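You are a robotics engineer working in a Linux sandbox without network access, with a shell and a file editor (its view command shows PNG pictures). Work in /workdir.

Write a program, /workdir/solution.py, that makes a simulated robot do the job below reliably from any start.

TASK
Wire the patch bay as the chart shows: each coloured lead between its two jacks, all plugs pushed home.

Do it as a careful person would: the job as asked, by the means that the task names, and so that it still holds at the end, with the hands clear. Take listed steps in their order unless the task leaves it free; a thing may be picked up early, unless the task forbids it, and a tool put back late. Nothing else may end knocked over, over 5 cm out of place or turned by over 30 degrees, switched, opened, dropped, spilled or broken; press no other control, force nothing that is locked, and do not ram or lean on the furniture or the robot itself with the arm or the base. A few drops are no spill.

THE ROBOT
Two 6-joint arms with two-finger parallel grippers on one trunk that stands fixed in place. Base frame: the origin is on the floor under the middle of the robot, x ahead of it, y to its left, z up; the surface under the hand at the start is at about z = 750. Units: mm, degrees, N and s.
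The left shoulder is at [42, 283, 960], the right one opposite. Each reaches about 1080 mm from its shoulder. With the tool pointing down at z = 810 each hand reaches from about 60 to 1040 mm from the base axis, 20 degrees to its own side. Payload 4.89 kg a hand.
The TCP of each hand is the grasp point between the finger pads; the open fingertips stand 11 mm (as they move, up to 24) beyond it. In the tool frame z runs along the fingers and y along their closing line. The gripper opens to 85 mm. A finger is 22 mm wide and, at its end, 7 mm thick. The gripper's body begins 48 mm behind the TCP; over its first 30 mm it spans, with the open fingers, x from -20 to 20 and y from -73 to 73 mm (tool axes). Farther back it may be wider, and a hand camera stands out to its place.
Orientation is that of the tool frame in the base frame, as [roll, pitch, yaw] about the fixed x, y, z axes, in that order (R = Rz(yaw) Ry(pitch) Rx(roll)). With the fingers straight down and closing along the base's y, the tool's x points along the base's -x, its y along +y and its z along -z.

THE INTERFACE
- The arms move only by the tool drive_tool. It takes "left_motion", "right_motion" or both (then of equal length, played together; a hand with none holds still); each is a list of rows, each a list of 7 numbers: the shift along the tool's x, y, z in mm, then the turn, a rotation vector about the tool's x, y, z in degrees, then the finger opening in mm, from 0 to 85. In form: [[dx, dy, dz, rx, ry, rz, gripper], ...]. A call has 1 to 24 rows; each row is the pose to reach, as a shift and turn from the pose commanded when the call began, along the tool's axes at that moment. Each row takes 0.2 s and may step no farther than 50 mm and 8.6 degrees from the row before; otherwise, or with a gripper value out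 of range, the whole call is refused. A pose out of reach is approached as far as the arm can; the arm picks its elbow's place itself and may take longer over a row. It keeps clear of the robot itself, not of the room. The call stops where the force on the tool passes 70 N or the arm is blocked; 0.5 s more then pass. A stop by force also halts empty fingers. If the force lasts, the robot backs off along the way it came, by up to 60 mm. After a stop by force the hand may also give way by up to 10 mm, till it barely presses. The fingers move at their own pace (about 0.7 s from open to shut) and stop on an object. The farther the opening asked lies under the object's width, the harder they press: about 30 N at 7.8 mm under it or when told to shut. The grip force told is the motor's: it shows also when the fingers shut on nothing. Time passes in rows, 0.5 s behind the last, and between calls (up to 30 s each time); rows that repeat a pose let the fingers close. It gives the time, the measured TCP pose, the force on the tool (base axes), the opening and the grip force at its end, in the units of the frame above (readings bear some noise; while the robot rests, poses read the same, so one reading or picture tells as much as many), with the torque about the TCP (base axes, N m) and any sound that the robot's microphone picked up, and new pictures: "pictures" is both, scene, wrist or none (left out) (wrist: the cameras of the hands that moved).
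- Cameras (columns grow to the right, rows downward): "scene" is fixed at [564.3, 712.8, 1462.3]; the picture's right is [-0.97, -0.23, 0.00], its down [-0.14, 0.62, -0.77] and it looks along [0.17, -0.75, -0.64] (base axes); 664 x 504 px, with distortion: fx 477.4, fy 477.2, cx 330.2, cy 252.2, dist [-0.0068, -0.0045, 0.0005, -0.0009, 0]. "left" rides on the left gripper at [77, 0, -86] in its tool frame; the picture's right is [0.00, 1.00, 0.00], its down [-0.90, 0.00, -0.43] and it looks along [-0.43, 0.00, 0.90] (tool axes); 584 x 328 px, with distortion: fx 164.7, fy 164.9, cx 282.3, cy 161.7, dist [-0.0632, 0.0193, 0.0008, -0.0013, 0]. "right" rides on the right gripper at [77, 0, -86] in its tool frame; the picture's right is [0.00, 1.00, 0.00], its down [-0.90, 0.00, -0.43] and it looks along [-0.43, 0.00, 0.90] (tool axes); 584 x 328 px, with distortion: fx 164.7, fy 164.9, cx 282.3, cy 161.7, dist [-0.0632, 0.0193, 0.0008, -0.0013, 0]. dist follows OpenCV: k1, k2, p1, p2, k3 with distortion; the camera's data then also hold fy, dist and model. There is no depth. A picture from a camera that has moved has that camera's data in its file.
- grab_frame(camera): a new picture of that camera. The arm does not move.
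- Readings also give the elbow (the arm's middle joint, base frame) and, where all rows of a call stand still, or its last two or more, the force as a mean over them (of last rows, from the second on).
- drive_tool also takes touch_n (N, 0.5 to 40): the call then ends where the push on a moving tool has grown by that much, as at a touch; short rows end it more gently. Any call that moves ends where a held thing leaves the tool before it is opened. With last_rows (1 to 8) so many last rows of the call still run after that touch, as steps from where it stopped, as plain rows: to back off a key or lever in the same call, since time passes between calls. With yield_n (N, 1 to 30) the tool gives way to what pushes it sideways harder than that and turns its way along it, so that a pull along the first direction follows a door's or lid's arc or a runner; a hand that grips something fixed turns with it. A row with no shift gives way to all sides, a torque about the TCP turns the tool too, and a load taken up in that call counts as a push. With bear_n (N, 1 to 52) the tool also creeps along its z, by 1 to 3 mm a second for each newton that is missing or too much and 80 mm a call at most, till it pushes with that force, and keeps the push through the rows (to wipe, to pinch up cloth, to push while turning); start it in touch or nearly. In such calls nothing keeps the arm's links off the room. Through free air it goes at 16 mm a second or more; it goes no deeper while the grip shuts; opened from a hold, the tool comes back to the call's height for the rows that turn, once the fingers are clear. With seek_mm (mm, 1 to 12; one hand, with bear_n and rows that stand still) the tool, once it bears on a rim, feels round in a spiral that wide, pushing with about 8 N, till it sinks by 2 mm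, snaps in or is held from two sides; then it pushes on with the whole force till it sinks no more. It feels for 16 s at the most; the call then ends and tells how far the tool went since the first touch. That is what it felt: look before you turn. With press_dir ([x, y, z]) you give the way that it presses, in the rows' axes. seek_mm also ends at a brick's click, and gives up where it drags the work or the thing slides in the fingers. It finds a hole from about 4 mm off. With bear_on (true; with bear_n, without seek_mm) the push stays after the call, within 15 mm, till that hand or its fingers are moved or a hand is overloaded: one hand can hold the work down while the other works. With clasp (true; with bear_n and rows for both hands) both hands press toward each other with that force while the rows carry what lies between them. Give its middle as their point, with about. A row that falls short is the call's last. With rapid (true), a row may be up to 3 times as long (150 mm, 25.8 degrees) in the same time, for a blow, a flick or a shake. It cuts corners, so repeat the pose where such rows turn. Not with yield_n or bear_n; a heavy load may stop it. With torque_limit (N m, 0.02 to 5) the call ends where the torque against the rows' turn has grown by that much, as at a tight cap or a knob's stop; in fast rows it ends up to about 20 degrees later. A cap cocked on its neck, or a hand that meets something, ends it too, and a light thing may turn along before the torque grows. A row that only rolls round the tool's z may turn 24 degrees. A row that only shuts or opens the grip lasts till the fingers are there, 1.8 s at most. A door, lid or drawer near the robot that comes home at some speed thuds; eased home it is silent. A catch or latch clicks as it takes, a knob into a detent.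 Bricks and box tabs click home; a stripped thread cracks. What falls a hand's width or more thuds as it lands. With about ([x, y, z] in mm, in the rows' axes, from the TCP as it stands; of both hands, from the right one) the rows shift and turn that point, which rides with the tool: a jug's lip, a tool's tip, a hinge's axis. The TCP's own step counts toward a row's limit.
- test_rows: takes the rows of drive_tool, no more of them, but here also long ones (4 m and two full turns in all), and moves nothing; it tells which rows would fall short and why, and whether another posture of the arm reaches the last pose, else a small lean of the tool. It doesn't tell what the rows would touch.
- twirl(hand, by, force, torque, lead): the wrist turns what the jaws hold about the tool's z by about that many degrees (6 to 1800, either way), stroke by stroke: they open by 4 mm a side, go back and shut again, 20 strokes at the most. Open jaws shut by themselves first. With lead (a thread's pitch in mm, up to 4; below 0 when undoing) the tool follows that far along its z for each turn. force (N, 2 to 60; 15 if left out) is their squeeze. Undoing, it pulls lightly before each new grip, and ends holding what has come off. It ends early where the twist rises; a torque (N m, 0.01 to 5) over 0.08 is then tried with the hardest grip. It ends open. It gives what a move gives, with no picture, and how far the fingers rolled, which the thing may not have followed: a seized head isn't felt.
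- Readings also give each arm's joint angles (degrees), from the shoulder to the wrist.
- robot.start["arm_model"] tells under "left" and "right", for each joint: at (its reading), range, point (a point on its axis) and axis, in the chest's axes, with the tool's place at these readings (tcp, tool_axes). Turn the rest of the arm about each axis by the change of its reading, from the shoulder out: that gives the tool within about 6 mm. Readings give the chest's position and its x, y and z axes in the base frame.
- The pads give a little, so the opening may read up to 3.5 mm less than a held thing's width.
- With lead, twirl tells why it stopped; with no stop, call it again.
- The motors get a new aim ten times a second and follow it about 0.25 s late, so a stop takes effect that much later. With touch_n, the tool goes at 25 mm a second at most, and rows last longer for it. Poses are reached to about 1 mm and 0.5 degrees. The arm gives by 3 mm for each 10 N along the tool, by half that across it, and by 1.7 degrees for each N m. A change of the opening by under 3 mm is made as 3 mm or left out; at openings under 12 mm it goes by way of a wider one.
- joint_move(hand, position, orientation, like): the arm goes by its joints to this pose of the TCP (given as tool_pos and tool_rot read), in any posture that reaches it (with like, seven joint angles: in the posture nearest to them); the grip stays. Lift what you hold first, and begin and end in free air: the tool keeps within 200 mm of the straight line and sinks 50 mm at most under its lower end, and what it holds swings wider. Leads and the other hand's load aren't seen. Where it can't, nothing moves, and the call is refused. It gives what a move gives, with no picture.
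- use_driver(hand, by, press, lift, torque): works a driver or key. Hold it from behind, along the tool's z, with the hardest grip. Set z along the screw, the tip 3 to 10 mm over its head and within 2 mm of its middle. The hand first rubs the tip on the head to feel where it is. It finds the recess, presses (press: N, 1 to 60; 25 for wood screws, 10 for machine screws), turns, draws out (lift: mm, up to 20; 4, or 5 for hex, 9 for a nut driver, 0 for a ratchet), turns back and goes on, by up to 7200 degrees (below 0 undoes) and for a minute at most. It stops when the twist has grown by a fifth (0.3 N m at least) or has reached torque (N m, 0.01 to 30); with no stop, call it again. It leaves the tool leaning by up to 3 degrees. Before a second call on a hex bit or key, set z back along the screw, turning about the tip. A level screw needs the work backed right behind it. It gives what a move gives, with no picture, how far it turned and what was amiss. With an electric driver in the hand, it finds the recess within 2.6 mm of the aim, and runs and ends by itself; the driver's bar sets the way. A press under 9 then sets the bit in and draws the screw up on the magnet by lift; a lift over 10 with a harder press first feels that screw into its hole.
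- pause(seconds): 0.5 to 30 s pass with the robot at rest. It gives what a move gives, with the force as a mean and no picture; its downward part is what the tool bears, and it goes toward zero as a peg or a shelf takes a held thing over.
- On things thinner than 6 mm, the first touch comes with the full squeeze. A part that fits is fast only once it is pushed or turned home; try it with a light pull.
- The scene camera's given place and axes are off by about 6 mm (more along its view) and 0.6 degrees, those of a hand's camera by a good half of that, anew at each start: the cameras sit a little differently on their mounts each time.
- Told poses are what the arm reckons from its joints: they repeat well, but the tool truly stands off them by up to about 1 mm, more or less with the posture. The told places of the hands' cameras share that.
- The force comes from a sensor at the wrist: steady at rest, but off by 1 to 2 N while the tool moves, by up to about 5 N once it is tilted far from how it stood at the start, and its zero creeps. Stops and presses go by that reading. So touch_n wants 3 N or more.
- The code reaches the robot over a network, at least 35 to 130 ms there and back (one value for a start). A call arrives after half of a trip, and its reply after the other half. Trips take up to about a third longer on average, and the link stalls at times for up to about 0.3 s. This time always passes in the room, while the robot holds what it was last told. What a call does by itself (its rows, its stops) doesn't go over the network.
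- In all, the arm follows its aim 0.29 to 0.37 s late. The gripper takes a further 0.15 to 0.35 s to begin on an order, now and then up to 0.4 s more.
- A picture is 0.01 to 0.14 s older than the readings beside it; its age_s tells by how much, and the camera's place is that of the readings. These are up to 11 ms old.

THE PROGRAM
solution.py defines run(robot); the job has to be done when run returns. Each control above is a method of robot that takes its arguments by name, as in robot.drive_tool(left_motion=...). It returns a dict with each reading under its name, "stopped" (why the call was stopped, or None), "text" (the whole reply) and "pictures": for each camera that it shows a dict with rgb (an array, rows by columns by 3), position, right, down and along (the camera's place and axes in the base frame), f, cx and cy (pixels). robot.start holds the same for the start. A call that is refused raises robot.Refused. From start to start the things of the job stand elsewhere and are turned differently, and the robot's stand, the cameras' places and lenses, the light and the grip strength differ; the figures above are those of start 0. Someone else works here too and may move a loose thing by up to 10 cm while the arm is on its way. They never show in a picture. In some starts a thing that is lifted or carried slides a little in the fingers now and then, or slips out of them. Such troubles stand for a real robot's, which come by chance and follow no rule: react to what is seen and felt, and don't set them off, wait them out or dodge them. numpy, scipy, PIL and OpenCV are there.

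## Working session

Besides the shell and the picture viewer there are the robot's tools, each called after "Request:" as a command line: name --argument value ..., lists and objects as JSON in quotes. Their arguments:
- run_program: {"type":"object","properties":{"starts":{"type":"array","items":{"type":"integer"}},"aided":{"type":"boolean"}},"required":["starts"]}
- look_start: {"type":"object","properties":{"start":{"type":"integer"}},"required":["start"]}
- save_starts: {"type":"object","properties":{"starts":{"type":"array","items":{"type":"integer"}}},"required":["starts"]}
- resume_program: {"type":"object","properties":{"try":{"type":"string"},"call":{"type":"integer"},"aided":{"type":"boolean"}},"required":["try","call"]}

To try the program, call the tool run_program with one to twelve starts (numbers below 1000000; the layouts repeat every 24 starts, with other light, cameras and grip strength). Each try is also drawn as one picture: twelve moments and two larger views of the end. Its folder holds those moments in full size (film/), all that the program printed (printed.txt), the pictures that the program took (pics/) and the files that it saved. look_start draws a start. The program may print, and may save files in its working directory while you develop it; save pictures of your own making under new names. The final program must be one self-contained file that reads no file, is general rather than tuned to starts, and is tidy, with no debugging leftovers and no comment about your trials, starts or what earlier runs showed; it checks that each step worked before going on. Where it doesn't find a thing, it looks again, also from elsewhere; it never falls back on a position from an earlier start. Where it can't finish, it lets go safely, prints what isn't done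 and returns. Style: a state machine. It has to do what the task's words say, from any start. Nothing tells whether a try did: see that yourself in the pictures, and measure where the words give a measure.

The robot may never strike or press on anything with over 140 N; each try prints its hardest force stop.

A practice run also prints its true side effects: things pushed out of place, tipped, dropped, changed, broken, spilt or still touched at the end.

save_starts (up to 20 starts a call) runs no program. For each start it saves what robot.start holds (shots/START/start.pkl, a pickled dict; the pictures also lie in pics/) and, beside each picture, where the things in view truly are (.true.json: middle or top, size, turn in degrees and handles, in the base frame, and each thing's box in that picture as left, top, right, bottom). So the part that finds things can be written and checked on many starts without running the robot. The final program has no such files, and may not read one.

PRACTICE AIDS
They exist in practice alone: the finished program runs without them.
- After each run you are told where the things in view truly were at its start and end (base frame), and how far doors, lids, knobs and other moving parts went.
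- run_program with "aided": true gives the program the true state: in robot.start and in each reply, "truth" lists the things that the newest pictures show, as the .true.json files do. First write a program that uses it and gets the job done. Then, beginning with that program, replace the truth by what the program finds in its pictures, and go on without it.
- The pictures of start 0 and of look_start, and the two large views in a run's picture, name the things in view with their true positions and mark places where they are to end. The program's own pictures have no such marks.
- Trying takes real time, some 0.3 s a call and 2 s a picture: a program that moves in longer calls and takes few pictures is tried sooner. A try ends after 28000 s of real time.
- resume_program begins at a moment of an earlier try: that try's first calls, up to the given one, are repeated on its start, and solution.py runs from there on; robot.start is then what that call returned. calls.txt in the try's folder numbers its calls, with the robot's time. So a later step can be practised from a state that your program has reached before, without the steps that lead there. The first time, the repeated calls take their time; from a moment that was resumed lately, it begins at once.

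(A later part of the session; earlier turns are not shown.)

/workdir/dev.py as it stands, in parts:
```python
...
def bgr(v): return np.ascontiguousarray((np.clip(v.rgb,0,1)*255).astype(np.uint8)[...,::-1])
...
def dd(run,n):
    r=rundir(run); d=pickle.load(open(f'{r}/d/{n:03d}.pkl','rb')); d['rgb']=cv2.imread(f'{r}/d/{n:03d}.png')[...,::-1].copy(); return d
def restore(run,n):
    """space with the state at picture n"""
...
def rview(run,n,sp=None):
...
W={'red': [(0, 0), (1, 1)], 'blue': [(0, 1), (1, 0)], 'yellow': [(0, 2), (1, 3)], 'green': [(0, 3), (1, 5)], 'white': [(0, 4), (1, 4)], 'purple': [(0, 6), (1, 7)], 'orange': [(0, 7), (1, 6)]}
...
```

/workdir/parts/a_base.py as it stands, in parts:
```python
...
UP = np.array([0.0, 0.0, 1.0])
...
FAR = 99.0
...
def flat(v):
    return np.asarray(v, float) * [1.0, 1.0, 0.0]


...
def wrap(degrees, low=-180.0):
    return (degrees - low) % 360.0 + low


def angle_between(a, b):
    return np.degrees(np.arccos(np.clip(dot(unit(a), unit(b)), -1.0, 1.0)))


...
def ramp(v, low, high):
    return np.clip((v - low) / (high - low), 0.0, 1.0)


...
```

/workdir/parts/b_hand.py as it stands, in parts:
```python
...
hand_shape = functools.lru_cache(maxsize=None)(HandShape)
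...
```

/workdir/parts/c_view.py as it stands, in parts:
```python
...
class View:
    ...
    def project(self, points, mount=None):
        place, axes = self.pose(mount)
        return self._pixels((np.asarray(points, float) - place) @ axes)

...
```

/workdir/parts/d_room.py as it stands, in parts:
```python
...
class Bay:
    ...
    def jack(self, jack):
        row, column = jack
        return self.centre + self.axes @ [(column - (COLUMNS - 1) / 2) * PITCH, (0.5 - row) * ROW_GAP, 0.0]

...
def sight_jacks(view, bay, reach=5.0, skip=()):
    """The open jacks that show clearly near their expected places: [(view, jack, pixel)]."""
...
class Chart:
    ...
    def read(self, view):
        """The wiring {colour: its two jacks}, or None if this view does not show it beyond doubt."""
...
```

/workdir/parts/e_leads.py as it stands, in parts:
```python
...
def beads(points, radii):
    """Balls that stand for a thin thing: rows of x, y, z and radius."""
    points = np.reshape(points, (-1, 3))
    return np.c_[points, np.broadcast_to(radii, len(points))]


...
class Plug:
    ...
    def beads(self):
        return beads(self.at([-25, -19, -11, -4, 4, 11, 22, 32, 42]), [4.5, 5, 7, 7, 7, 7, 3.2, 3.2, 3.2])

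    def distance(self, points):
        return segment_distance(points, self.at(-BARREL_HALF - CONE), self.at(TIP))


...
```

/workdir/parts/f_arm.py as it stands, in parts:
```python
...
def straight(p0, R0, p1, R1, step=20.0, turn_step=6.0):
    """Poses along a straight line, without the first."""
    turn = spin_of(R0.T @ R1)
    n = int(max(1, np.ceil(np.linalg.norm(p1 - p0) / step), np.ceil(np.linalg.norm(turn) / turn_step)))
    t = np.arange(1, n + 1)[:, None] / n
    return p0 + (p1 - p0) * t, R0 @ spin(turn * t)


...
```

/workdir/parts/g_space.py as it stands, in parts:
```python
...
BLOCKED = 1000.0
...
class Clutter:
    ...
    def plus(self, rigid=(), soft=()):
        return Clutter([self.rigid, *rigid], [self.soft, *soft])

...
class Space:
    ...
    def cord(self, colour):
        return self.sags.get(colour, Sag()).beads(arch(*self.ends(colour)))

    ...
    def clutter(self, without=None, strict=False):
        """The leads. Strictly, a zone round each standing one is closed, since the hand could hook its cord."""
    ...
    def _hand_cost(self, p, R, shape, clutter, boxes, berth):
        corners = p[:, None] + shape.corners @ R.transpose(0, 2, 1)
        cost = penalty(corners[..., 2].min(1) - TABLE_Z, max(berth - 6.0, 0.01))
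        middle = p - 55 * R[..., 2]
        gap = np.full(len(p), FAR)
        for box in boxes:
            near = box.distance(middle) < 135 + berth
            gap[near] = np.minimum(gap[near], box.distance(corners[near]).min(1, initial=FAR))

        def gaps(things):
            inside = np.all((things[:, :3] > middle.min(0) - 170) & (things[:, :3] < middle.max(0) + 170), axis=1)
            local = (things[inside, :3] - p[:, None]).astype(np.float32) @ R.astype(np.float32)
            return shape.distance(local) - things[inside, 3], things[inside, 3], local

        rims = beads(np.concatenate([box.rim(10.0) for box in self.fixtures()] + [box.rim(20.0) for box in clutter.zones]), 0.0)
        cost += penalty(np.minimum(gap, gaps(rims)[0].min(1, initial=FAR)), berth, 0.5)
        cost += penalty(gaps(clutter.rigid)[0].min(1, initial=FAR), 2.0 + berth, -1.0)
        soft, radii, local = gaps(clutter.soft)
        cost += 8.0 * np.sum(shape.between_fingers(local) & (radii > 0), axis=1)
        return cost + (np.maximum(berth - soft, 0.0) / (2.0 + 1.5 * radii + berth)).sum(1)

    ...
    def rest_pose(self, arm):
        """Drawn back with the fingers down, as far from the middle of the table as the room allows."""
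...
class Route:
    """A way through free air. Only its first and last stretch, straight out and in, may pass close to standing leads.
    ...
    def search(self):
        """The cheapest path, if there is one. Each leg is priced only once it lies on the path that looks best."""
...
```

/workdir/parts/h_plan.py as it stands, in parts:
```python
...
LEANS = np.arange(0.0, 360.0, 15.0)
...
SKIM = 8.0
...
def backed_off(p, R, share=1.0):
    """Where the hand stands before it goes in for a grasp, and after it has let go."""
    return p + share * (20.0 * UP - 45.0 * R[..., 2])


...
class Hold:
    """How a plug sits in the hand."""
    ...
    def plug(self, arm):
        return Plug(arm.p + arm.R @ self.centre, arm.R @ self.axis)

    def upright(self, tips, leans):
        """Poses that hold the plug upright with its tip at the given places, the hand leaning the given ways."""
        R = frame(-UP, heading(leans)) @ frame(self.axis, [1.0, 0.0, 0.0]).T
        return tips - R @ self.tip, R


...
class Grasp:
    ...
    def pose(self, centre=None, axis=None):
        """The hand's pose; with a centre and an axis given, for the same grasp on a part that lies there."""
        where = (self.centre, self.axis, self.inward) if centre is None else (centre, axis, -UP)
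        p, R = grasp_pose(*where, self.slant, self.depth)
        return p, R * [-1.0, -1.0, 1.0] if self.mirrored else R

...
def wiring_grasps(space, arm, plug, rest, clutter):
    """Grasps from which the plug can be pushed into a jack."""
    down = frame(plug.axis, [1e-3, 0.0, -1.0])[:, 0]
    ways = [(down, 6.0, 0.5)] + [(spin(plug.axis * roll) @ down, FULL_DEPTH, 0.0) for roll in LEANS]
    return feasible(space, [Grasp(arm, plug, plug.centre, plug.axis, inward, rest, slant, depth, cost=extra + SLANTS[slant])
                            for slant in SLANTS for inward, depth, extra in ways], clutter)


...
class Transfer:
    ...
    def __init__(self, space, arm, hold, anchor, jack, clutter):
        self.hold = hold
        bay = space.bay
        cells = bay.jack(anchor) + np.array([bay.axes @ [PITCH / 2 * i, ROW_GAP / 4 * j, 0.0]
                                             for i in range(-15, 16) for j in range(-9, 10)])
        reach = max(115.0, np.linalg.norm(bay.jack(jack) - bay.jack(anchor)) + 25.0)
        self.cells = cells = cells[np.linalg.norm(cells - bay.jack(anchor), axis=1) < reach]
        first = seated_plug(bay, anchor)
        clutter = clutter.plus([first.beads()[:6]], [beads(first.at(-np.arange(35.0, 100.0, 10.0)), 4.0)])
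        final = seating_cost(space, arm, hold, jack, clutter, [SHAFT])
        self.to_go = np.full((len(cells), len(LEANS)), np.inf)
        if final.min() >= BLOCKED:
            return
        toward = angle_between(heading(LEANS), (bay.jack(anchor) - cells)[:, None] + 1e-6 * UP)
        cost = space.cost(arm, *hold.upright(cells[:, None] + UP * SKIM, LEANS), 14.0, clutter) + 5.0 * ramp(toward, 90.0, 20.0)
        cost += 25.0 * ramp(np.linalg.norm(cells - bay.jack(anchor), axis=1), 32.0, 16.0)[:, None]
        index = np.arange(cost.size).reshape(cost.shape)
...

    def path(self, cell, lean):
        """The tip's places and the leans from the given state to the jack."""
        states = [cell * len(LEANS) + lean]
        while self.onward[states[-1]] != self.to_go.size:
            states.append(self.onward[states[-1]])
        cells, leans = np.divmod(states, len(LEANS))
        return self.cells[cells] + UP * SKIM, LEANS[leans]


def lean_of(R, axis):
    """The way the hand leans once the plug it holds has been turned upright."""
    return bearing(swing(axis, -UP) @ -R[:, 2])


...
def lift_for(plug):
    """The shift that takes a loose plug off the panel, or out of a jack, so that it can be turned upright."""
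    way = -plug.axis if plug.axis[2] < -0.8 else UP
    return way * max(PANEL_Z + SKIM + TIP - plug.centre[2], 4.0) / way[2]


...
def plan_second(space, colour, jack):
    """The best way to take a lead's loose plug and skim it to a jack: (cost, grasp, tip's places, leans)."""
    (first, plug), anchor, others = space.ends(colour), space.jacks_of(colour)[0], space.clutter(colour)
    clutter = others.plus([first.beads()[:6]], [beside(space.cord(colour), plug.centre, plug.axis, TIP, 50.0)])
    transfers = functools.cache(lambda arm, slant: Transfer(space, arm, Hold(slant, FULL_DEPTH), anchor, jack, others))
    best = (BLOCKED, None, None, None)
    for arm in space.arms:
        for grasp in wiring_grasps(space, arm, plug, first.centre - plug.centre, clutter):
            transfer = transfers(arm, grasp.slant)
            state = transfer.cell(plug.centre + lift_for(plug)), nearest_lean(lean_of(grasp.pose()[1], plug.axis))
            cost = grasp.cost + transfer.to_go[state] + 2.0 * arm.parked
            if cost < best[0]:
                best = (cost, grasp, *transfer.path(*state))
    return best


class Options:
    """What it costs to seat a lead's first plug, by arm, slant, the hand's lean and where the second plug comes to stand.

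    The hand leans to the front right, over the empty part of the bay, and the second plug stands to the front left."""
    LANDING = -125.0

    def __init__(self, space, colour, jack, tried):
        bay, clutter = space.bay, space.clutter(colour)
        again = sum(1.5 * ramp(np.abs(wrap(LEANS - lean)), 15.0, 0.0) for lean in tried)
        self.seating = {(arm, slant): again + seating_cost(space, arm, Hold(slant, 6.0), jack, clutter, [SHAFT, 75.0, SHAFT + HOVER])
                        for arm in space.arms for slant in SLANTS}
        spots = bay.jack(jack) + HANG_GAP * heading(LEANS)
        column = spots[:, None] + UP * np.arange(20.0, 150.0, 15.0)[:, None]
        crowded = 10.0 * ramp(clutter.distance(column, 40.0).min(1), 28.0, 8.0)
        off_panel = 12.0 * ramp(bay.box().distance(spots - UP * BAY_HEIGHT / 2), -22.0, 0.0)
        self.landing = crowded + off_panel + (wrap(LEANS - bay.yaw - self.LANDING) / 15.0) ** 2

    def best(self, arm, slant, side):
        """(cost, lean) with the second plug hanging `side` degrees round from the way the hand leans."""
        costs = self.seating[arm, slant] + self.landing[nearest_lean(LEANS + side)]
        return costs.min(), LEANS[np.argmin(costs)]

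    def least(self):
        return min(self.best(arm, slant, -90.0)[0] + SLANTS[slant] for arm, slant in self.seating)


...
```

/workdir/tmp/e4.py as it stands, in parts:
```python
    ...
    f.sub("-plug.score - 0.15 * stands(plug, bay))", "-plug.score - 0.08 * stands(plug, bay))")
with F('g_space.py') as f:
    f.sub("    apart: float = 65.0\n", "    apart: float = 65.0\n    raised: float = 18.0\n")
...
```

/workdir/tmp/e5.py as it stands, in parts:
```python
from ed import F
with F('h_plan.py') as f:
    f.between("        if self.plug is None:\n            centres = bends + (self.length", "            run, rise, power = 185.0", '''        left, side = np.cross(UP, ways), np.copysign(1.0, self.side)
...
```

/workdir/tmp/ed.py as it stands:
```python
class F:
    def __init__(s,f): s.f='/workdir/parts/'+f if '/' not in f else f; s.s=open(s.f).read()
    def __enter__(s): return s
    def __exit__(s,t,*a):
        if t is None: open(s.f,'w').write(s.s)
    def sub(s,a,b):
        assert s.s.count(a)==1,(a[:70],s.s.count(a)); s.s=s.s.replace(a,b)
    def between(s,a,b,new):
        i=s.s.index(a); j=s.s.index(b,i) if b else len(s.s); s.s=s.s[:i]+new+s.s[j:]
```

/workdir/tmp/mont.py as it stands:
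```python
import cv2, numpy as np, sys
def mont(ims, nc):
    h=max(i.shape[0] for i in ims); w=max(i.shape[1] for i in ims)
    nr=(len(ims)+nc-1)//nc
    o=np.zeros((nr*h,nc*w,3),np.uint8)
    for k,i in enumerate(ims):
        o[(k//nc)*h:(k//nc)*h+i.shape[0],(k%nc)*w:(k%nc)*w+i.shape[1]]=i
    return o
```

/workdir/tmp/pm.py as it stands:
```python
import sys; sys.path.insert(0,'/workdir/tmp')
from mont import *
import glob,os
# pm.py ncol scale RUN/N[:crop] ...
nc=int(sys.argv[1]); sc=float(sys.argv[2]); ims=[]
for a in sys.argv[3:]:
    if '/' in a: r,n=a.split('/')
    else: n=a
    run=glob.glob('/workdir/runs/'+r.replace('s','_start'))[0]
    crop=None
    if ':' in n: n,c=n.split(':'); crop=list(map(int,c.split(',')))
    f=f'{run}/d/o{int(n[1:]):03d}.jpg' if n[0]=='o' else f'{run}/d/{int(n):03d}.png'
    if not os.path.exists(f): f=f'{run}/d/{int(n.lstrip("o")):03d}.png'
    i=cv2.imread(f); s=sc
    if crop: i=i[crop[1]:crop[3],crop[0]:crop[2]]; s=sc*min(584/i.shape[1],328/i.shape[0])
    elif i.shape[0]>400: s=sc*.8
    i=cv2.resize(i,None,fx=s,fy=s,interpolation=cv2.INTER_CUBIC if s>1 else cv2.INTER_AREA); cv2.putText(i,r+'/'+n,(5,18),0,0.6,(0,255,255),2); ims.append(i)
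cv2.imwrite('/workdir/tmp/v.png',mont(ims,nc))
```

View /workdir/tmp/v.png

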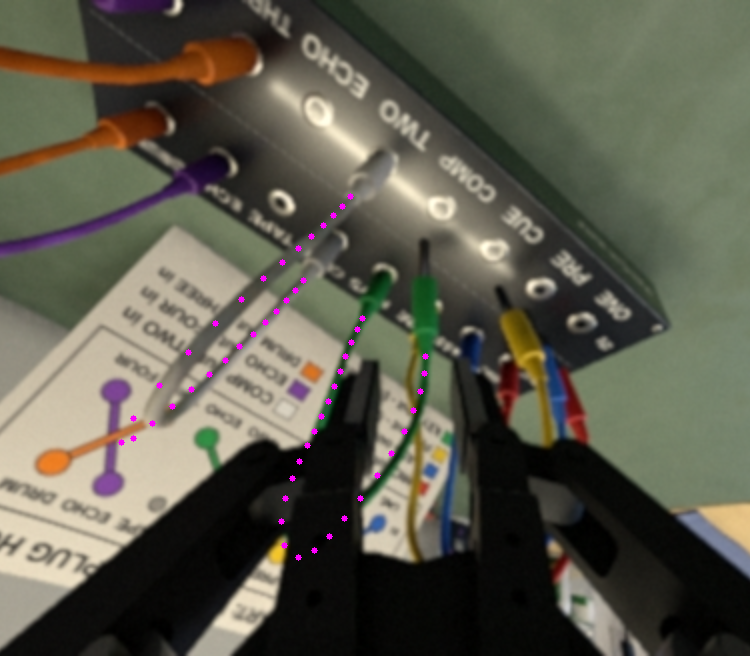

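```bash
cd /workdir && cat > tmp/c4.py <<'EOF'
from dev import *
import re
from multiprocessing import Pool
def cases():
    for r in sorted(glob.glob(f'/workdir/runs/{sys.argv[1]}*')):
        col=None; L=open(r+'/log.txt').read().splitlines()
        for i,l in enumerate(L):
            m=re.search(r'STATE take_second (\w+)',l)
            if m: col=m[1]
            m=re.match(r'\[.* p(\d+)\]   second plan ([\d.]+)',l)
            if m: yield r.split('/')[-1],int(m[1]),col,float(m[2])
def one(c):
    run,n,col,old=c; sp=restore(run,n+1) ; t=time.time()
    if col not in sp.loose: return f'{run} {n} -'
    cost,g,tips,leans=plan_second(sp,col,W[col][1]); t=time.time()-t
    if g is None: return f'{run[4:]} p{n} {col} {old} none'
    hold=Hold(g.slant,g.depth); p,R=g.pose()
    P,A=hold.upright(tips,leans)
    seq=[(backed_off(p,R),R),(p,R)]; seq2=[(p,R),(p+lift_for(g.plug),R),*zip(P,A),(P[-1]-38*UP,A[-1])]; seq3=[seq2[-1],(backed_off(*seq2[-1]),A[-1])]
    out=[]
    for s,o in ((seq,g.opening),(seq2[:3],14.),(seq2[2:-1],14.),(seq2[-2:],14.),(seq3,20.)):
        ps,Rs=map(np.concatenate,zip(*[straight(*a,*b,3.,2.) for a,b in itertools.pairwise(s)]))
        ds={c:hand_shape(o).distance((sp.cord(c)[:,:3]-ps[:,None])@Rs).min(1) for c in set(sp.seated.values())-{col}}
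        c=min(ds,key=lambda c:ds[c].min()); out.append(f'{ds[c].min():3.0f}{c[0]}{"*"*int(np.ceil((ds[c]<0).sum()/5))}')
    return f'{run[9:]:2} p{n} {col[:3]} {old:5.1f}>{cost:5.1f} s{g.slant:.0f} L{wrap(leans[0]-sp.bay.yaw):.0f}>{wrap(leans[-1]-sp.bay.yaw):.0f} '+' '.join(out)+f' {t:.0f}s'
if __name__=='__main__':
    with Pool(6) as P: print('\n'.join(P.map(one,list(cases()))))
EOF
nproc; ./py tmp/c4.py 016
```

```text
2multiprocessing.pool.RemoteTraceback: 
"""
Traceback (most recent call last):
  File "/workdir/tmp/c4.py", line 22, in one
    ps,Rs=map(np.concatenate,zip(*[straight(*a,*b,3.,2.) for a,b in itertools.pairwise(s)]))
    ^^^^^
ValueError: not enough values to unpack (expected 2, got 0)
"""

The above exception was the direct cause of the following exception:

Traceback (most recent call last):
  File "/workdir/tmp/c4.py", line 27, in <module>
    with Pool(6) as P: print('\n'.join(P.map(one,list(cases()))))
                                       ~~~~~^^^^^^^^^^^^^^^^^^^
ValueError: not enough values to unpack (expected 2, got 0)
```

```bash
cd /workdir && sed -i 's/(seq2\[2:-1\],14.)/(seq2[2:3]+seq2[2:-1],14.)/; s/Pool(6)/Pool(2)/' tmp/c4.py && ./py tmp/c4.py 016
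```

```text
15 p150 ora   2.4>  2.4 s45 L-85>-85  12p   6p   6p  48p  99b 1s
15 p158 pur   6.6>  6.6 s35 L-100>-85   7o  -2o*  -2o*  12o  13o 1s
15 p168 whi   1.1>  1.1 s35 L-100>-100  12g  12y  19g  39o  38o 1s
15 p186 gre   7.6>  7.6 s45 L-70>-85   3y  -2w*  -2w*  12o  11o 1s
15 p195 yel   7.4>  7.4 s35 L-25>-100  18b   6w   6w  15w  15w 1s
start15 p204 blue 1000.0 none
15 p208 red  11.6>  9.6 s35 L-175>-70   7b   3b   7b  15y  14y 1s
15 p224 red  13.1> 13.1 s45 L-40>-70  -4y****  -5y***  -6y*  12y  17y 1s
15 p232 blu   3.0>  3.0 s35 L-100>-100  38r  39r  17r  15r  15r 1s
15 p236 blu   3.7>  3.7 s35 L-85>-100  22r  20r  11r  11r  15r 1s
17 p170 ora   3.9>  3.9 s45 L-29>-29  18p  13p  13p  32p  45p 1s
17 p188 pur   5.3>  5.3 s45 L-104>-74   7o   1o   1o  13o  20o 1s
17 p204 whi   1.6>  1.6 s35 L-89>-89  17g  17g  20g  35o  35o 1s
17 p212 gre   7.4>  7.4 s35 L-74>-89  13y   7w   7w   9o  10o 1s
17 p231 yel   8.2>  8.2 s45 L-59>-89   2b  -1b*  12b  12w  13w 1s
17 p246 yel   0.6>  0.6 s35 L-104>-104  16w  17w  19w  16w  18w 1s
17 p254 blu   1.1>  1.1 s35 L-74>-74  26r  23r  19r  21r  31r 1s
17 p262 red   8.2>  8.2 s35 L-179>-89   6b   6b   5b  10b  10b 1s
19 p147 ora   1.8>  1.8 s35 L-73>-73  15p  15p  20p  23p  36p 1s
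19 p165 pur   6.8>  6.8 s35 L-103>-58   1o   3o   3o  13o  23o 1s
19 p174 whi  47.1> 47.1 s45 L-13>-58   5p -15o** -14o**  15o  16o 0s
19 p178 gre   1.8>  1.8 s35 L-133>-118  23w  18w  21o  21o  23o 1s
19 p187 gre   5.8>  5.8 s45 L-58>-88  19w  14w  14o  13o  13o 1s
19 p200 gre   1.2>  1.2 s35 L-73>-88  40w  38w  18o  10o  10o 1s
19 p208 whi   5.3>  5.3 s35 L-133>-133  10g  13g  16g  18g  26g 1s
start19 p227 yellow 1000.0 none
start19 p231 yellow 1000.0 none
start19 p236 yellow 1000.0 none
19 p256 yel   2.3>  2.3 s45 L-88>-88  19b  20b  13w  12w  13w 1s
start19 p264 blue 1000.0 none
start19 p268 blue 1000.0 none
19 p272 blu  21.2> 19.2 s45 L-13>-73   3y  -7y*********  -6y***  18y  28y 1s
start19 p276 blue 1000.0 none
20 p174 ora  10.5> 10.5 s45 L-31>-46  11p   7p  14p  41p  99b 0s
20 p182 pur   4.2>  3.5 s35 L-121>-76  10w   3o   3o  12o  18o 1s
20 p208 whi  10.6> 10.6 s45 L-61>-61  17g  15g  15g  10o  11o 1s
20 p227 gre   8.3>  8.3 s45 L-61>-91   9w  -7w**  -6w**  13o  13w 1s
20 p251 gre  13.3> 13.3 s45 L-81>-81  -2w*  -5w***  -6w**   7o  10o 1s
20 p259 yel   6.2>  6.2 s35 L-36>-126   5b   2b   4b   3w   2b 1s
20 p267 blu   1.9>  1.9 s35 L-96>-81  99y  21r  19r  21r  31r 1s
20 p275 red   2.5>  2.5 s35 L-126>-81   9b  11b   5b  14b  15b 1s
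```

```bash
cd /workdir/tmp && cat > e6.py <<'EOF'
from ed import F
with F('g_space.py') as f:
    f.sub('''        return cost + (np.maximum(berth - soft''','''        cost += 12.0 * ramp(np.where(radii > 0, soft + radii, FAR).min(1, initial=FAR), 3.0, -4.0)
        return cost + (np.maximum(berth - soft''')
with F('h_plan.py') as f:
    f.sub('''        self.hold = hold
        bay = space.bay
''','''        self.space, self.arm, self.hold, bay = space, arm, hold, space.bay
''')
    f.sub('''        clutter = clutter.plus([first.beads()[:6]], [beads(''','''        self.clutter = clutter = clutter.plus([first.beads()[:6]], [beads(''')
    f.between('    def path(self, cell, lean):','        while self.onward','''    def entries(self, grasp):
        """The cells and leans near a grasp, with what it costs to go on from each."""
        gaps = np.linalg.norm(flat(self.cells - grasp.centre - lift_for(grasp.plug)), axis=1)
        turns = np.abs(wrap(LEANS - lean_of(grasp.pose()[1], grasp.plug.axis)))
        cells, leans = np.nonzero((gaps < gaps.min() + 20.0)[:, None] & (turns < 38.0))
        return cells, leans, self.to_go[cells, leans] + gaps[cells] / 60.0 + turns[leans] / 60.0

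    def best(self, grasp):
        """The cheapest way from a grasp, on which the plug is first turned upright: (cost, tip's places, leans)."""
        (p, R), (cells, leans, cost) = grasp.pose(), self.entries(grasp)
        for k, pose in enumerate(zip(*self.hold.upright(self.cells[cells] + UP * SKIM, LEANS[leans]))):
            if cost[k] < BLOCKED:
                cost[k] += 0.2 * self.space.cost(self.arm, *straight(p + lift_for(grasp.plug), R, *pose, 9.0, 5.0), 14.0, self.clutter).clip(max=25.0).sum()
        best = np.argmin(cost)
        return (cost[best], *self.path(cells[best], leans[best])) if cost[best] < BLOCKED else (BLOCKED, None, None)

    def path(self, cell, lean):
        states = [cell * len(LEANS) + lean]
''')
    f.between('    best = (BLOCKED, None, None, None)\n    for arm in space.arms:\n        for grasp in wiring_grasps(space, arm, plug, first','class Options','''    grasps = [grasp for arm in space.arms for grasp in wiring_grasps(space, arm, plug, first.centre - plug.centre, clutter)]
    bounds = [grasp.cost + 2.0 * grasp.arm.parked + transfers(grasp.arm, grasp.slant).entries(grasp)[2].min() for grasp in grasps]
    best = (BLOCKED, None, None, None)
    for k in np.argsort(bounds)[:16]:
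        if bounds[k] < best[0]:
            grasp = grasps[k]
            cost, *path = transfers(grasp.arm, grasp.slant).best(grasp)
            best = min(best, (cost + grasp.cost + 2.0 * grasp.arm.parked, grasp, *path), key=lambda plan: plan[0])
    return best


''')
EOF
python3 e6.py; cd ..; sed -i 's/(seq2\[2:3\]+seq2\[2:-1\],14.)/(seq2[2:3]+seq2[2:-1],14.)/' tmp/c4.py; ./py tmp/c4.py 016 | awk '{if ($0 ~ /\*|none/ || NR%4==0) print}'
```

```text
15 p186 gre   7.6>  5.6 s45 L-85>-85   3y   5y   7w  12o  11o 1s
15 p224 red  13.1> 26.2 s45 L-70>-70  -3b*  -3b**   8y   7y  13y 1s
17 p188 pur   5.3>  3.3 s35 L-104>-59   6w   4w   5o  13o  22o 1s
17 p231 yel   8.2> 10.2 s45 L-59>-89   2b  -1b*  11w  12w  13w 1s
17 p246 yel   0.6>  0.7 s35 L-104>-104  16w  17w  19w  16w  18w 1s
19 p165 pur   6.8>  6.4 s35 L-88>-58   3o   7o   5o  13o  23o 1s
19 p200 gre   1.2>  1.3 s35 L-88>-88  40w  33o  18o  10o  10o 1s
19 p227 yel 1000.0> 99.6 s45 L-43>-88 -24r***** -22r****  13w  17w  18w 0s
start19 p231 yellow 1000.0 none
start19 p236 yellow 1000.0 none
19 p264 blu 1000.0> 31.7 s45 L-43>-43  -4r*****  -4r***  19y  19y  18y 0s
19 p268 blu 1000.0> 62.8 s45 L-43>-73  -2r*****  -6y******  18y  19y  28y 0s
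19 p272 blu  21.2> 41.4 s45 L-43>-73   3y  -6y*****  17y  18y  28y 1s
19 p276 blu 1000.0> 63.1 s45 L-43>-73  -4r*****  -6y*****  15y  16y  26y 0s
20 p208 whi  10.6>  8.7 s45 L-76>-76  15g  13g  24g  26o  27o 1s
20 p251 gre  13.3> 16.0 s45 L-111>-81  -1w*   1w   6w   7o  10o 1s
20 p267 blu   1.9>  2.0 s35 L-96>-81  99p  21r  19r  21r  31r 1s
```

```bash
cd /workdir && tmp/lg 016_start19 1240 2400 150 | grep -v -E "peck|\] TRUE along|fixtures|standing|hanging|in hand" | cut -d' ' -f3- | awk 'NR<=75'; python3 tmp/pm.py 2 1 016s19/o173 o178 179 o227 
```

```text
p141] second [[-16.0, -44.0, 25.0, 0.81, [0.38, 0.06]], [8.0, -22.0, 18.0, 0.62, [0.09, -0.22]], [-24.0, -27.0, 14.0, 0.55, [0.37, 0.2
p141] -
p142] second [[-17.0, -43.0, 26.0, 0.77, [0.36, 0.03]]]
p142] -
p143] STATE take_second orange
p145] second [[-16.0, -44.0, 27.0, 0.8, [0.45, -0.01]]]
p145] -
p146] second [[-17.0, -42.0, 24.0, 0.7, [0.49, -0.04]]]
p146] -
p147] second [[-17.0, -42.0, 25.0, 0.72, [0.45, -0.01]]]
p147] -
p147] second plan 1.8 right 35.0 1.0 28.0 leans [-73, -73] [[-20, -48], [-40, -64]]
p148] last look [ 0. -0.2 -0.4] 2.6 0.59 0.85 | -
p148] width 13.4 41.1 [-0.3 0. -0.5] [0. 1.3 1.4]
p152] STATE take_second purple
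p154] second [[-16.0, -40.0, 25.0, 0.75, [0.42, -0.02]]]
p154] -
p155] second [[-16.0, -40.0, 25.0, 0.7, [0.44, -0.04]]]
p155] -
p156] STATE check_second red
p158] second [[-26.0, -33.0, 28.0, 0.67, [0.14, 0.1]]]
p159] second [[-29.0, -31.0, 28.0, 0.68, [0.41, -0.22]]]
p160] second [[-29.0, -31.0, 26.0, 0.71, [0.39, -0.13]]]
p161] STATE take_second purple
p163] second [[-18.0, -39.0, 22.0, 0.63, [0.66, -0.2]], [5.0, -8.0, 11.0, 0.56, [-0.18, 0.27]]]
p163] -
p164] second [[-16.0, -41.0, 25.0, 0.7, [0.37, 0.03]]]
p164] -
p165] second [[-16.0, -41.0, 25.0, 0.68, [0.36, 0.04]]]
p165] -
p165] second plan 6.8 right 35.0 3.3 28.0 leans [-103, -103, -88, -73, -73, -73, -58, -58, -58] [[-20, -48], [-40, -64], [-40, -64], [-
p166] last look [-0.1 -0.1 0.2] 0.5 0.46 0.49 | -
p166] width 14.1 41.2 [-0.1 -0.4 0.5] [-0.3 0. 3.2]
p170] STATE take_second white
p172] second [[-64.0, 92.0, -31.0, 0.61, [-0.43, 0.9]]]
p173] second [[-33.0, -33.0, 28.0, 0.68, [0.4, -0.3]]]
p174] second [[-33.0, -34.0, 27.0, 0.62, [0.37, -0.26]]]
p174] second plan 47.1 right 45.0 23.8 28.0 leans [-13, -13, -28, -28, -43, -58, -58] [[-40, -32], [-40, -48], [-40, -48], [-20, -48], 
p174] after blue 47.1
p174] after yellow 58.3
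p174] after green 1.1
p175] STATE take_second green
p177] second [[-15.0, -42.0, 25.0, 0.8, [0.21, 0.16]]]
p178] second [[-15.0, -42.0, 25.0, 0.85, [0.22, 0.16]]]
p178] second plan 1.8 left 35.0 0.0 28.0 leans [-133, -133, -133, -133, -118, -118, -118] [[-20, -48], [0, -64], [20, -64], [40, -64], 
p179] last look [-0.1 -0. 0.6] 2.7 0.33 0.42 | TRUE along -0.7 off [0.4 0.1 0.2] ang 15.2
p179] width 3.5 40.4 [ 0. 0.4 -0.5] [-0.7 0.2 -1.2]
p179] SETBACK the fingers stopped at 4 mm
p180] STATE check_second green
p182] second [[30.0, -45.0, 10.0, 0.89, [0.86, -0.04]]]
p183] second [[29.0, -44.0, 9.0, 0.86, [0.83, 0.01]]]
p184] STATE take_second green
p186] second [[29.0, -42.0, 6.0, 0.95, [0.88, -0.07]]]
p187] second [[29.0, -42.0, 7.0, 0.88, [0.87, -0.05]]]
p187] second plan 5.8 left 45.0 4.3 20.0 leans [-58, -73, -73, -73, -73, -88] [[20, -48], [20, -48], [40, -48], [60, -64], [80, -64], [
p188] last look [ 0.1 -0.4 -0.1] 0.8 0.83 0.88 | TRUE along 0.9 off [ 2. 1.8 -0.3] ang 25.7
p188] width 14.1 41.1 [ 0.3 -0.4 1.2] [ 1.4 -0.1 1.3]
p190] SETBACK the plug does not find its jack
p191] STATE check_second green
p193] second [[45.0, -74.0, 11.0, 0.94, [0.78, -0.21]]]
p194] second [[44.0, -75.0, 12.0, 0.95, [0.78, -0.26]]]
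p195] STATE take_second green
p197] second [[43.0, -76.0, 11.0, 0.97, [0.77, -0.24]]]
p198] second [[52.0, -82.0, 17.0, 0.58, [0.11, 0.29]]]
p199] second [[44.0, -75.0, 11.0, 0.93, [0.77, -0.24]]]
p200] second [[44.0, -75.0, 11.0, 0.9, [0.77, -0.24]]]
p200] second plan 1.2 left 35.0 0.0 28.0 leans [-73, -73, -88, -88] [[40, -80], [60, -64], [60, -64], [80, -64]]
p201] last look [0. 0.1 0.1] 0.4 0.96 0.92 | TRUE along 0.5 off [ 2. 1.3 -0.5] ang 22.5
p201] width 14.1 40.8 [0.3 0.4 0.7] [ 0. 1.8 -1. ]
p205] STATE take_second white
p207] second [[-26.0, -34.0, 27.0, 0.81, [0.14, -0.15]]]
p208] second [[-26.0, -34.0, 27.0, 0.69, [0.16, -0.17]]]
p208] second plan 5.3 left 35.0 0.1 28.0 leans [-133, -133, -133] [[-20, -32], [-20, -48], [0, -64]]
p209] last look [-0.3 -0.5 0. ] 6.3 0.4 0.97 | TRUE along 2.2 off [-0.2 -1.1 0.1] ang 10.4
p209] width 14.1 41.0 [ 1. 0.4 -0.2] [ 0.1 0.8 -0.2]
```

View /workdir/tmp/v.png

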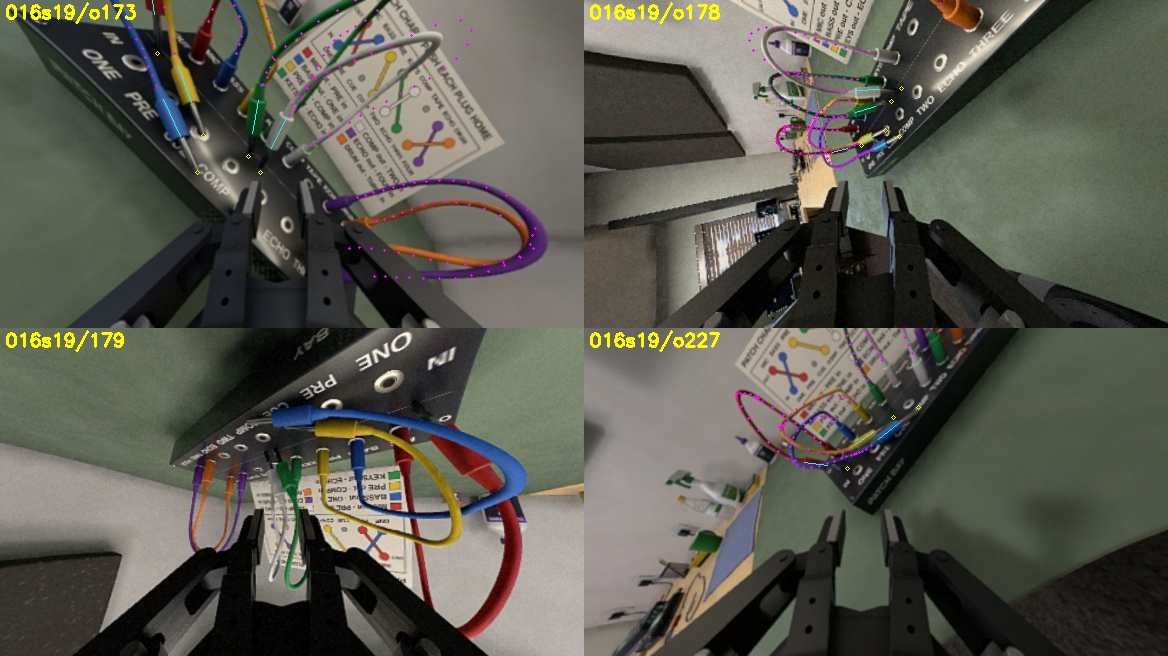

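```bash
cd /workdir && cat > tmp/lg2 <<'EOF'
#!/usr/bin/env python3
# lg2 RUN pfrom pto [width]: very condensed log by picture number
import sys,glob,re
f=sorted(glob.glob(f'/workdir/runs/{sys.argv[1]}')+glob.glob(f'/workdir/runs/{sys.argv[1]}_*'))[0]+'/log.txt'
a,b=int(sys.argv[2]),int(sys.argv[3]); w=int(sys.argv[4]) if len(sys.argv)>4 else 120
out=[]; last=None
for l in open(f).read().splitlines():
    m=re.match(r'\[ *([\d.]+) c(\d+) p(\d+)\] +(.*)',l)
    if not m: out.append(l[:w]); continue
    p,t=int(m[3]),re.sub(r'\s+',' ',m[4]).replace('.0,',',').replace('.0]',']')
    if not a<=p<=b or re.match(r'seat |route|look_at|fixtures|STATE (choose|recover|plan_lead|seat_plug)|bay |calibrate|TRUE|-$|standing|in hand|hanging|inspect',t): continue
    if t.startswith('second ['): t='2nd '+t[8:].split(']]')[0]
    k=t.split()[0]
    if k in('2nd','peck') and last==k: out.pop()
    last=k; out.append((f'c{m[2]} ' if k=='STATE' else '')+f'p{p} '+t.replace('STATE ','').replace("sound ['heard: ","<")[:w])
s=''
for o in out: s+=('\n' if o[0]=='c' else ' | ')+o
print(s)
EOF
chmod +x tmp/lg2; tmp/lg2 016_start19 213 290 80
```

```text
c978 p213 take_second yellow | p219 2nd [-37, -52, -0, 0.73, [0.94, -0.28
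c994 p220 check_second red | p223 2nd [-29, -31, 26, 0.7, [0.48, -0.3
c1002 p224 take_second yellow | p227 2nd [-37, -57, 3, 0.86, [0.93, -0.33 | p227 second plan 1000.0 | p227 after red 1000.0 | p227 after blue 1000.0 | p227 SETBACK the loose plug cannot be brought to its jack
c1010 p228 take_second yellow | p231 2nd [-37, -57, 3, 0.75, [0.92, -0.34 | p231 second plan 1000.0 | p231 after red 1000.0 | p231 after blue 1000.0 | p231 SETBACK the loose plug cannot be brought to its jack
c1018 p232 take_second yellow | p236 2nd [-37, -55, 2, 0.73, [0.93, -0.25 | p236 second plan 1000.0 | p236 after red 1000.0 | p236 after blue 1000.0 | p236 SETBACK the loose plug cannot be brought to its jack
c1029 p237 unplug yellow | p238 last look [0. 0. 0.] 0.0 0.48 0.86 | TRUE along 0.0 off [ 2.1 -1.4 0. ] ang 0.0 | p238 width 14.1 40.6 [0.3 1.6 0.2] [0.2 4.5 0.4] | p238 <pop'] | p238 pulled [ 2. 0.2 -0.3] 14.1
c1037 p238 bring_first yellow | p239 side -35 4.2 (0, 2) -88.0 | p241 peck 0 0 8.0 | p241 <snap']
c1085 p243 check_second yellow | p248 2nd [-34, -126, -38, 0.82, [0.36, -0.7
c1097 p249 check_second red | p252 2nd [-30, -31, 25, 0.7, [0.41, -0.26
c1106 p253 take_second yellow | p256 2nd [-36, -128, -40, 0.78, [0.38, -0.7 | p256 second plan 2.3 left 45.0 1.0 28.0 leans [-88, -88, -88, -88] [[-20, -112], [0,  | p257 last look [-0.2 -0.3 0.5] 0.4 0.97 0.97 | TRUE along 1.9 off [ 1.7 -1.5 1.6] ang | p257 width 14.1 40.9 [ 0.1 0.3 -0.3] [ 0.5 0.3 -1.3] | p259 peck 1 0 9.1 | p259 <snap']
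c1160 p261 take_second blue | p264 2nd [25, -83, -6, 0.88, [0.96, -0.27 | p264 second plan 1000.0 | p264 after red 1000.0 | p264 SETBACK the loose plug cannot be brought to its jack
c1170 p265 take_second blue | p268 2nd [25, -84, -6, 0.92, [0.96, -0.27 | p268 second plan 1000.0 | p268 after red 1000.0 | p268 SETBACK the loose plug cannot be brought to its jack
c1179 p269 take_second blue | p272 2nd [25, -83, -6, 0.91, [0.95, -0.21 | p272 second plan 21.2 right 45.0 6.4 28.0 leans [-13, -28, -28, -43, -58, -73, -73, - | p272 after red 1000.0 | p272 SETBACK no free way was found
c1189 p273 take_second blue | p276 2nd [25, -83, -6, 0.88, [0.96, -0.28 | p276 second plan 1000.0 | p276 after red 1000.0 | p276 SETBACK the loose plug cannot be brought to its jack | p276 ABORT | p279 END real 2433
```

```bash
cd /workdir && python3 tmp/pm.py 2 1 016s19/o226 o235 o263 o267
```

```text
(no output)
```

View /workdir/tmp/v.png

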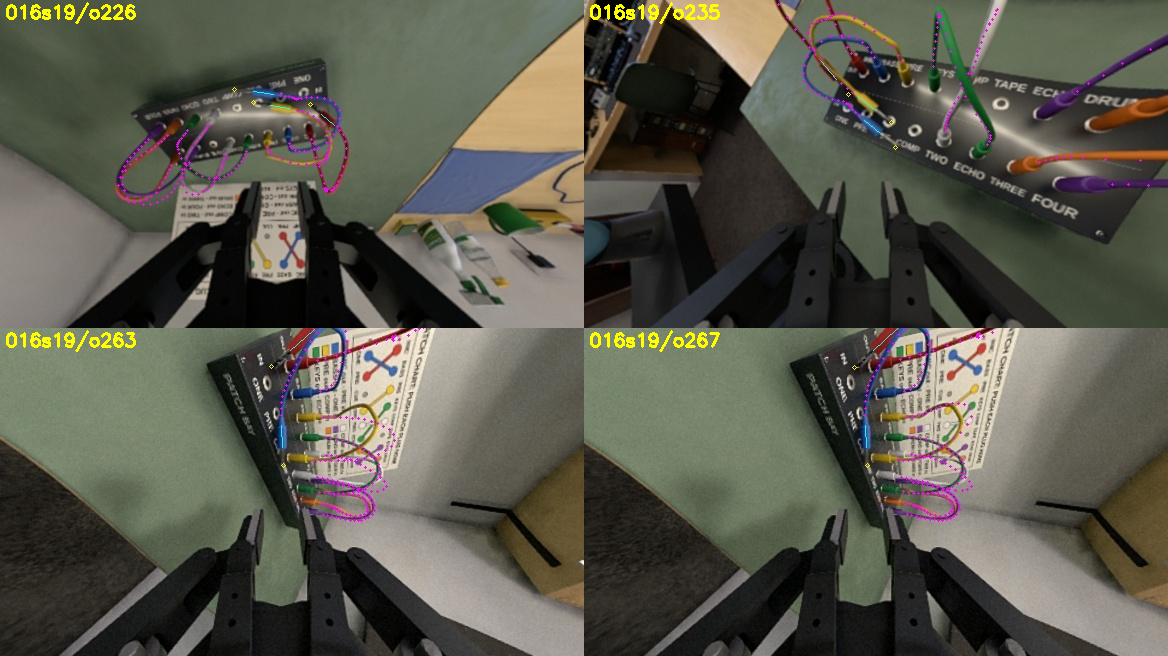

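```bash
cd /workdir && for x in "016_start17 232 235" "016_start15 209 211" "016_start19 188 190"; do set -- $x; echo == $x; awk -v a=$2 -v b=$3 '{match($0,/p[0-9]+\]/); p=substr($0,RSTART+1,RLENGTH-2)+0; if(p>=a&&p<=b) print}' runs/$1/log.txt | grep -E "in hand|last look|width|peck 0|SETBACK|bay " | cut -d']' -f2- | sed 's/  */ /g' | cut -c1-140 | head -9; done; tmp/lg2 016_start15 27 50 110; cat > tmp/c2.py <<'EOF'
from dev import *
ims=[]
for run,n in (('016_start17',234),('016_start15',211),('016_start19',190),('016_start19',149)):
    sp=restore(run,n); v=rview(run,n); im=bgr(v)[60:260,184:384]; im=cv2.resize(im,None,fx=1.5,fy=1.5,interpolation=cv2.INTER_CUBIC); im=(255*(im/255.)**.6).astype(np.uint8); ims.append(im)
cv2.imwrite('tmp/v.png',np.hstack(ims))
EOF
./py tmp/c2.py
```

```text
== 016_start17 232 235
 last look [-0.2 -0.1 -0.1] 0.3 0.93 0.98 | TRUE along 2.2 off [2.8 0.5 0.7] ang 36.9
 width 14.1 42.7 [-0. 0.3 0.4] [0.7 0. 0.6]
 in hand TRUE along 1.7 off [-1.7 -0.8 0.1] ang 10.1
 peck 0 0 2.3
 SETBACK the plug wedges in its jack
 fixtures: bay [851. -90. 802.] -106.1 0.056 0.054
== 016_start15 209 211
 last look [ 0.8 0.3 -0.3] 1.3 0.91 0.97 | TRUE along 1.2 off [0.4 0.2 0.1] ang 2.9
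 width 13.5 28.2 [ 0.3 -0.6 -0.5] [0.9 1.1 0.8]
 bay 3 [0.5 0.1 0. ] 0.09
 in hand TRUE along 2.1 off [0.1 0.7 0. ] ang 1.3
 bay 3 [0.5 0.3 0. ] 0.07
 peck 0 0 -1.6
 SETBACK the plug does not find its jack
== 016_start19 188 190
 last look [ 0.1 -0.4 -0.1] 0.8 0.83 0.88 | TRUE along 0.9 off [ 2. 1.8 -0.3] ang 25.7
 width 14.1 41.1 [ 0.3 -0.4 1.2] [ 1.4 -0.1 1.3]
 in hand TRUE along -3.8 off [ 0. 0.6 -0. ] ang 2.0
 peck 0 0 3.6
 SETBACK the plug does not find its jack

c90 p27 find_lead blue | p30 direct 1000.0 least 1.0 2 plugs None | p30 move 22.7
c96 p30 move_lead blue | p30 grasp blue right cord 215 32 False 15.8 [ 649. -544. 772.] to [ 688. -186. 757.] 105 | p31 width 3.6 27.9 [-0.2 -0.2 0.1] [1.6 0.2 2.6] | p31 SETBACK no free way was found | p31 SETBACK no free way was found | p31 SETBACK no free way was found | p31 SETBACK no free way was found
c106 p32 find_lead blue | p35 direct 1000.0 least 1.0 2 plugs None | p35 move 13.3
c112 p35 move_lead blue | p35 grasp blue right cord 218 42 False 9.1 [ 640. -544. 763.] to [ 638. -146. 757.] 75 | p36 width 3.9 28.0 [ 0. -0.1 0.2] [ 0.8 -0.6 1.6]
c124 p37 find_lead blue | p40 direct 1.5 least 1.0 2 plugs ('right', 35, 0.5, -88, (1.0077753110783, 240.0))
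c130 p40 take_first blue | p41 last look [-0. 0.4 0. ] 0.1 1.01 1.0 | TRUE along 1.4 off [-0.6 -0.1 0. ] ang 0.0 | p41 width 14.0 27.7 [-0.2 -0. -0.5] [ 3.2 1.5 -2.2]
c138 p41 bring_first blue | p42 side -100 1.0 (0, 1) -10.0 | p44 peck 0 0 10.8 | p44 <snap']
c174 p46 check_second blue | p49 2nd [-32, -47, 24, 0.83, [0.48, -0
c183 p50 find_lead yellow
```

View /workdir/tmp/v.png

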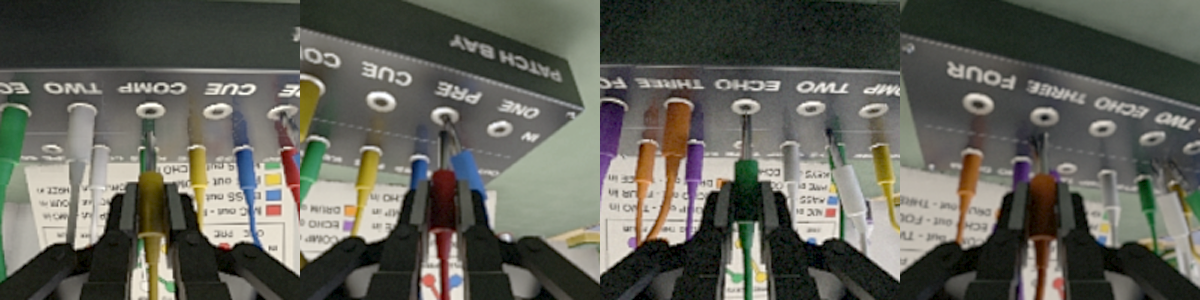

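```bash
cd /workdir && awk '{match($0,/p[0-9]+\]/); p=substr($0,RSTART+1,RLENGTH-2)+0; if(p==190) print}' runs/016_start19/log.txt | grep -E "peck" | awk '{printf "%s/%s:%s ", $(NF-2),$(NF-1),$NF}'; echo; cat > tmp/c5.py <<'EOF'
from dev import *
import re
for r in sorted(glob.glob(f'/workdir/runs/{sys.argv[1]}*')):
    L=open(r+'/log.txt').read().splitlines(); out=[]; pk=[]
    for l in L:
        m=re.search(r'peck (\S+) (\S+) (\S+)',l)
        if m: pk.append(m.groups())
        elif pk and 'STATE' in l:
            out.append(str(len(pk))+(f'({pk[-1][0]}@{pk[-1][1]})' if len(pk)>1 else '')); pk=[]
    print(r.split('/')[-1],*out)
EOF
./py tmp/c5.py 016; ./py - <<'EOF'
from dev import *
sp=restore('016_start19',190); v=rview('016_start19',190,sp)
print([ (t['name'],t['centre']) for t in v.truth if 'bay' in t['name'] or 'jack' in t['name']][:4], sp.bay.centre, sp.bay.yaw)
j=sp.bay.jack((1,5)); print(angle_between(j-v.pose()[0],-UP), v.project(j), [(s[1],s[2]) for s in sight_jacks(v,sp.bay,6.,sp.seated)])
for n in (186,187,188,189): w=rview('016_start19',n,sp); print(n,w.camera.name,w.d['bay'],len(sight_jacks(w,sp.bay,6.,sp.seated)))
EOF
```

```text
0/0:3.6 1/0:-3.4 1/180:4.0 1/60:-3.5 1/240:-2.3 1/120:-3.0 1/300:-3.5 2/0:-3.3 2/180:-1.9 1.73/30:-3.3 1.73/210:-1.9 1.73/150:-3.2 1.73/330:-3.2 1.73/90:-3.0 1.73/270:-3.1 
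016_start1 1 1 1 1
016_start12 3(1@180) 3(1@180) 3(1@180) 3(1@180) 3(1@180) 5(1@240) 3(1@180) 3(1@180)
016_start13 1 1 1 1
016_start15 1 1 1 1 1 1 1 2(1@0) 1 1 2(1@0) 1 15(1.73@270) 1 1
016_start17 1 1 1 6(1@120) 1 3(1@180) 1 1 1 3(1@180) 1 8(2@0) 1 1 1
016_start19 1 1 1 1 1 1 1 1 1 15(1.73@270) 1 1 1 2(1@0)
016_start2
016_start20 1 1 1 1 1 1 1 2(1@0) 1 3(1@180) 1 3(1@180) 9(2@180) 9(2@180)
016_start23 1 1 1 1 1
016_start3 3(1@180) 1 1 1 3(1@180) 1 1 3(1@180)
016_start7 1 1 1 1 1 1 1 1
016_start8 1 1 1 1
[] [830.15910206 -94.0646914  802.        ] -77.07189569443166
60.2700124790103 [281.07285503 131.45363468] []
186 left (array([830.8055139 , -94.33878667, 802.        ]), -77.11244273970624) 7
187 left (array([830.47445236, -94.08596579, 802.        ]), -77.13202042657294) 5
188 left (array([830.15910206, -94.0646914 , 802.        ]), -77.07189569443166) 4
189 left (array([830.15910206, -94.0646914 , 802.        ]), -77.07189569443166) 0
```

```bash
cd /workdir && tmp/lg2 016_start23 92 110 110; cat > tmp/c6.py <<'EOF'
from dev import *
sp=restore('016_start23',104); d=dd('016_start23',104); arm=next(a for a in sp.arms if a.name==d['cam'])
print({c:(p.centre.round(),round(p.score,2)) for c,p in sp.loose.items()}, arm.name, arm.p.round(), arm.q.round(), ((arm.p-sp.bay.centre)@sp.bay.axes).round(), (arm.R[:,2]@sp.bay.axes).round(2))
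for col in sp.loose:
    keep=sp.loose[col].score; sp.loose[col].score=0
    try: r=Route(sp,arm,*sp.rest_pose(arm),None)
    except Setback as e: print(col,e, sp.cost(arm,arm.p,arm.R,28.,sp.clutter(),16.), sp.cost(arm,arm.p,arm.R,28.,sp.clutter(strict=True),16.))
    sp.loose[col].score=keep
EOF
./py tmp/c6.py; python3 tmp/pm.py 2 1 016s23/o103 o104
```

```text
 | p92 direct 1.1 least 0.6 2 plugs ('right', 35, 0.5, -90, (0.5581258003847404, 240.0))
c362 p92 take_first white | p93 last look [0.2 0.5 0. ] 0.5 0.9 1.0 | TRUE along 0.2 off [-0.2 -0.1 0. ] ang 0.1 | p93 width 14.0 36.8 [ 0.5 -0.6 0.3] [ 1.4 -1.5 1. ]
c370 p93 bring_first white | p94 side -92 0.6 (0, 4) -36.0 | p96 peck 0 0 10.2 | p96 <snap']
c404 p98 check_second white | p104 2nd [-33, -32, 26, 0.43, [0.38, -0.18 | p104 SETBACK the loose plug was not found | p104 SETBACK no free way was found | p104 SETBACK no free way was found | p104 SETBACK no free way was found | p104 SETBACK no free way was found | p104 SETBACK no free way was found | p104 SETBACK no free way was found | p104 SETBACK no free way was found | p104 SETBACK no free way was found | p104 ABORT | p107 END real 950
{'red': (array([854., 163., 843.]), 0.89), 'blue': (array([865., 138., 844.]), 0.89), 'yellow': (array([870., 101., 842.]), 0.83), 'green': (array([870.,  62., 843.]), 0.82), 'white': (array([876.,  25., 843.]), 0.41)} right [852. -64. 880.] [  2.  70.  28.  68.  35. 140.] [ 72. -31.  78.] [-0.84 -0.24 -0.49]
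    route right [0, 1] [(1.9, 0.1)]
    route right [0, 1] [(1.9, 0.1)]
    route right [0, 1] [(1.9, 0.1)]
    route right [0, 1] [(1.9, 0.1)]
white no free way was found 0.0 1172.0031544777253
```

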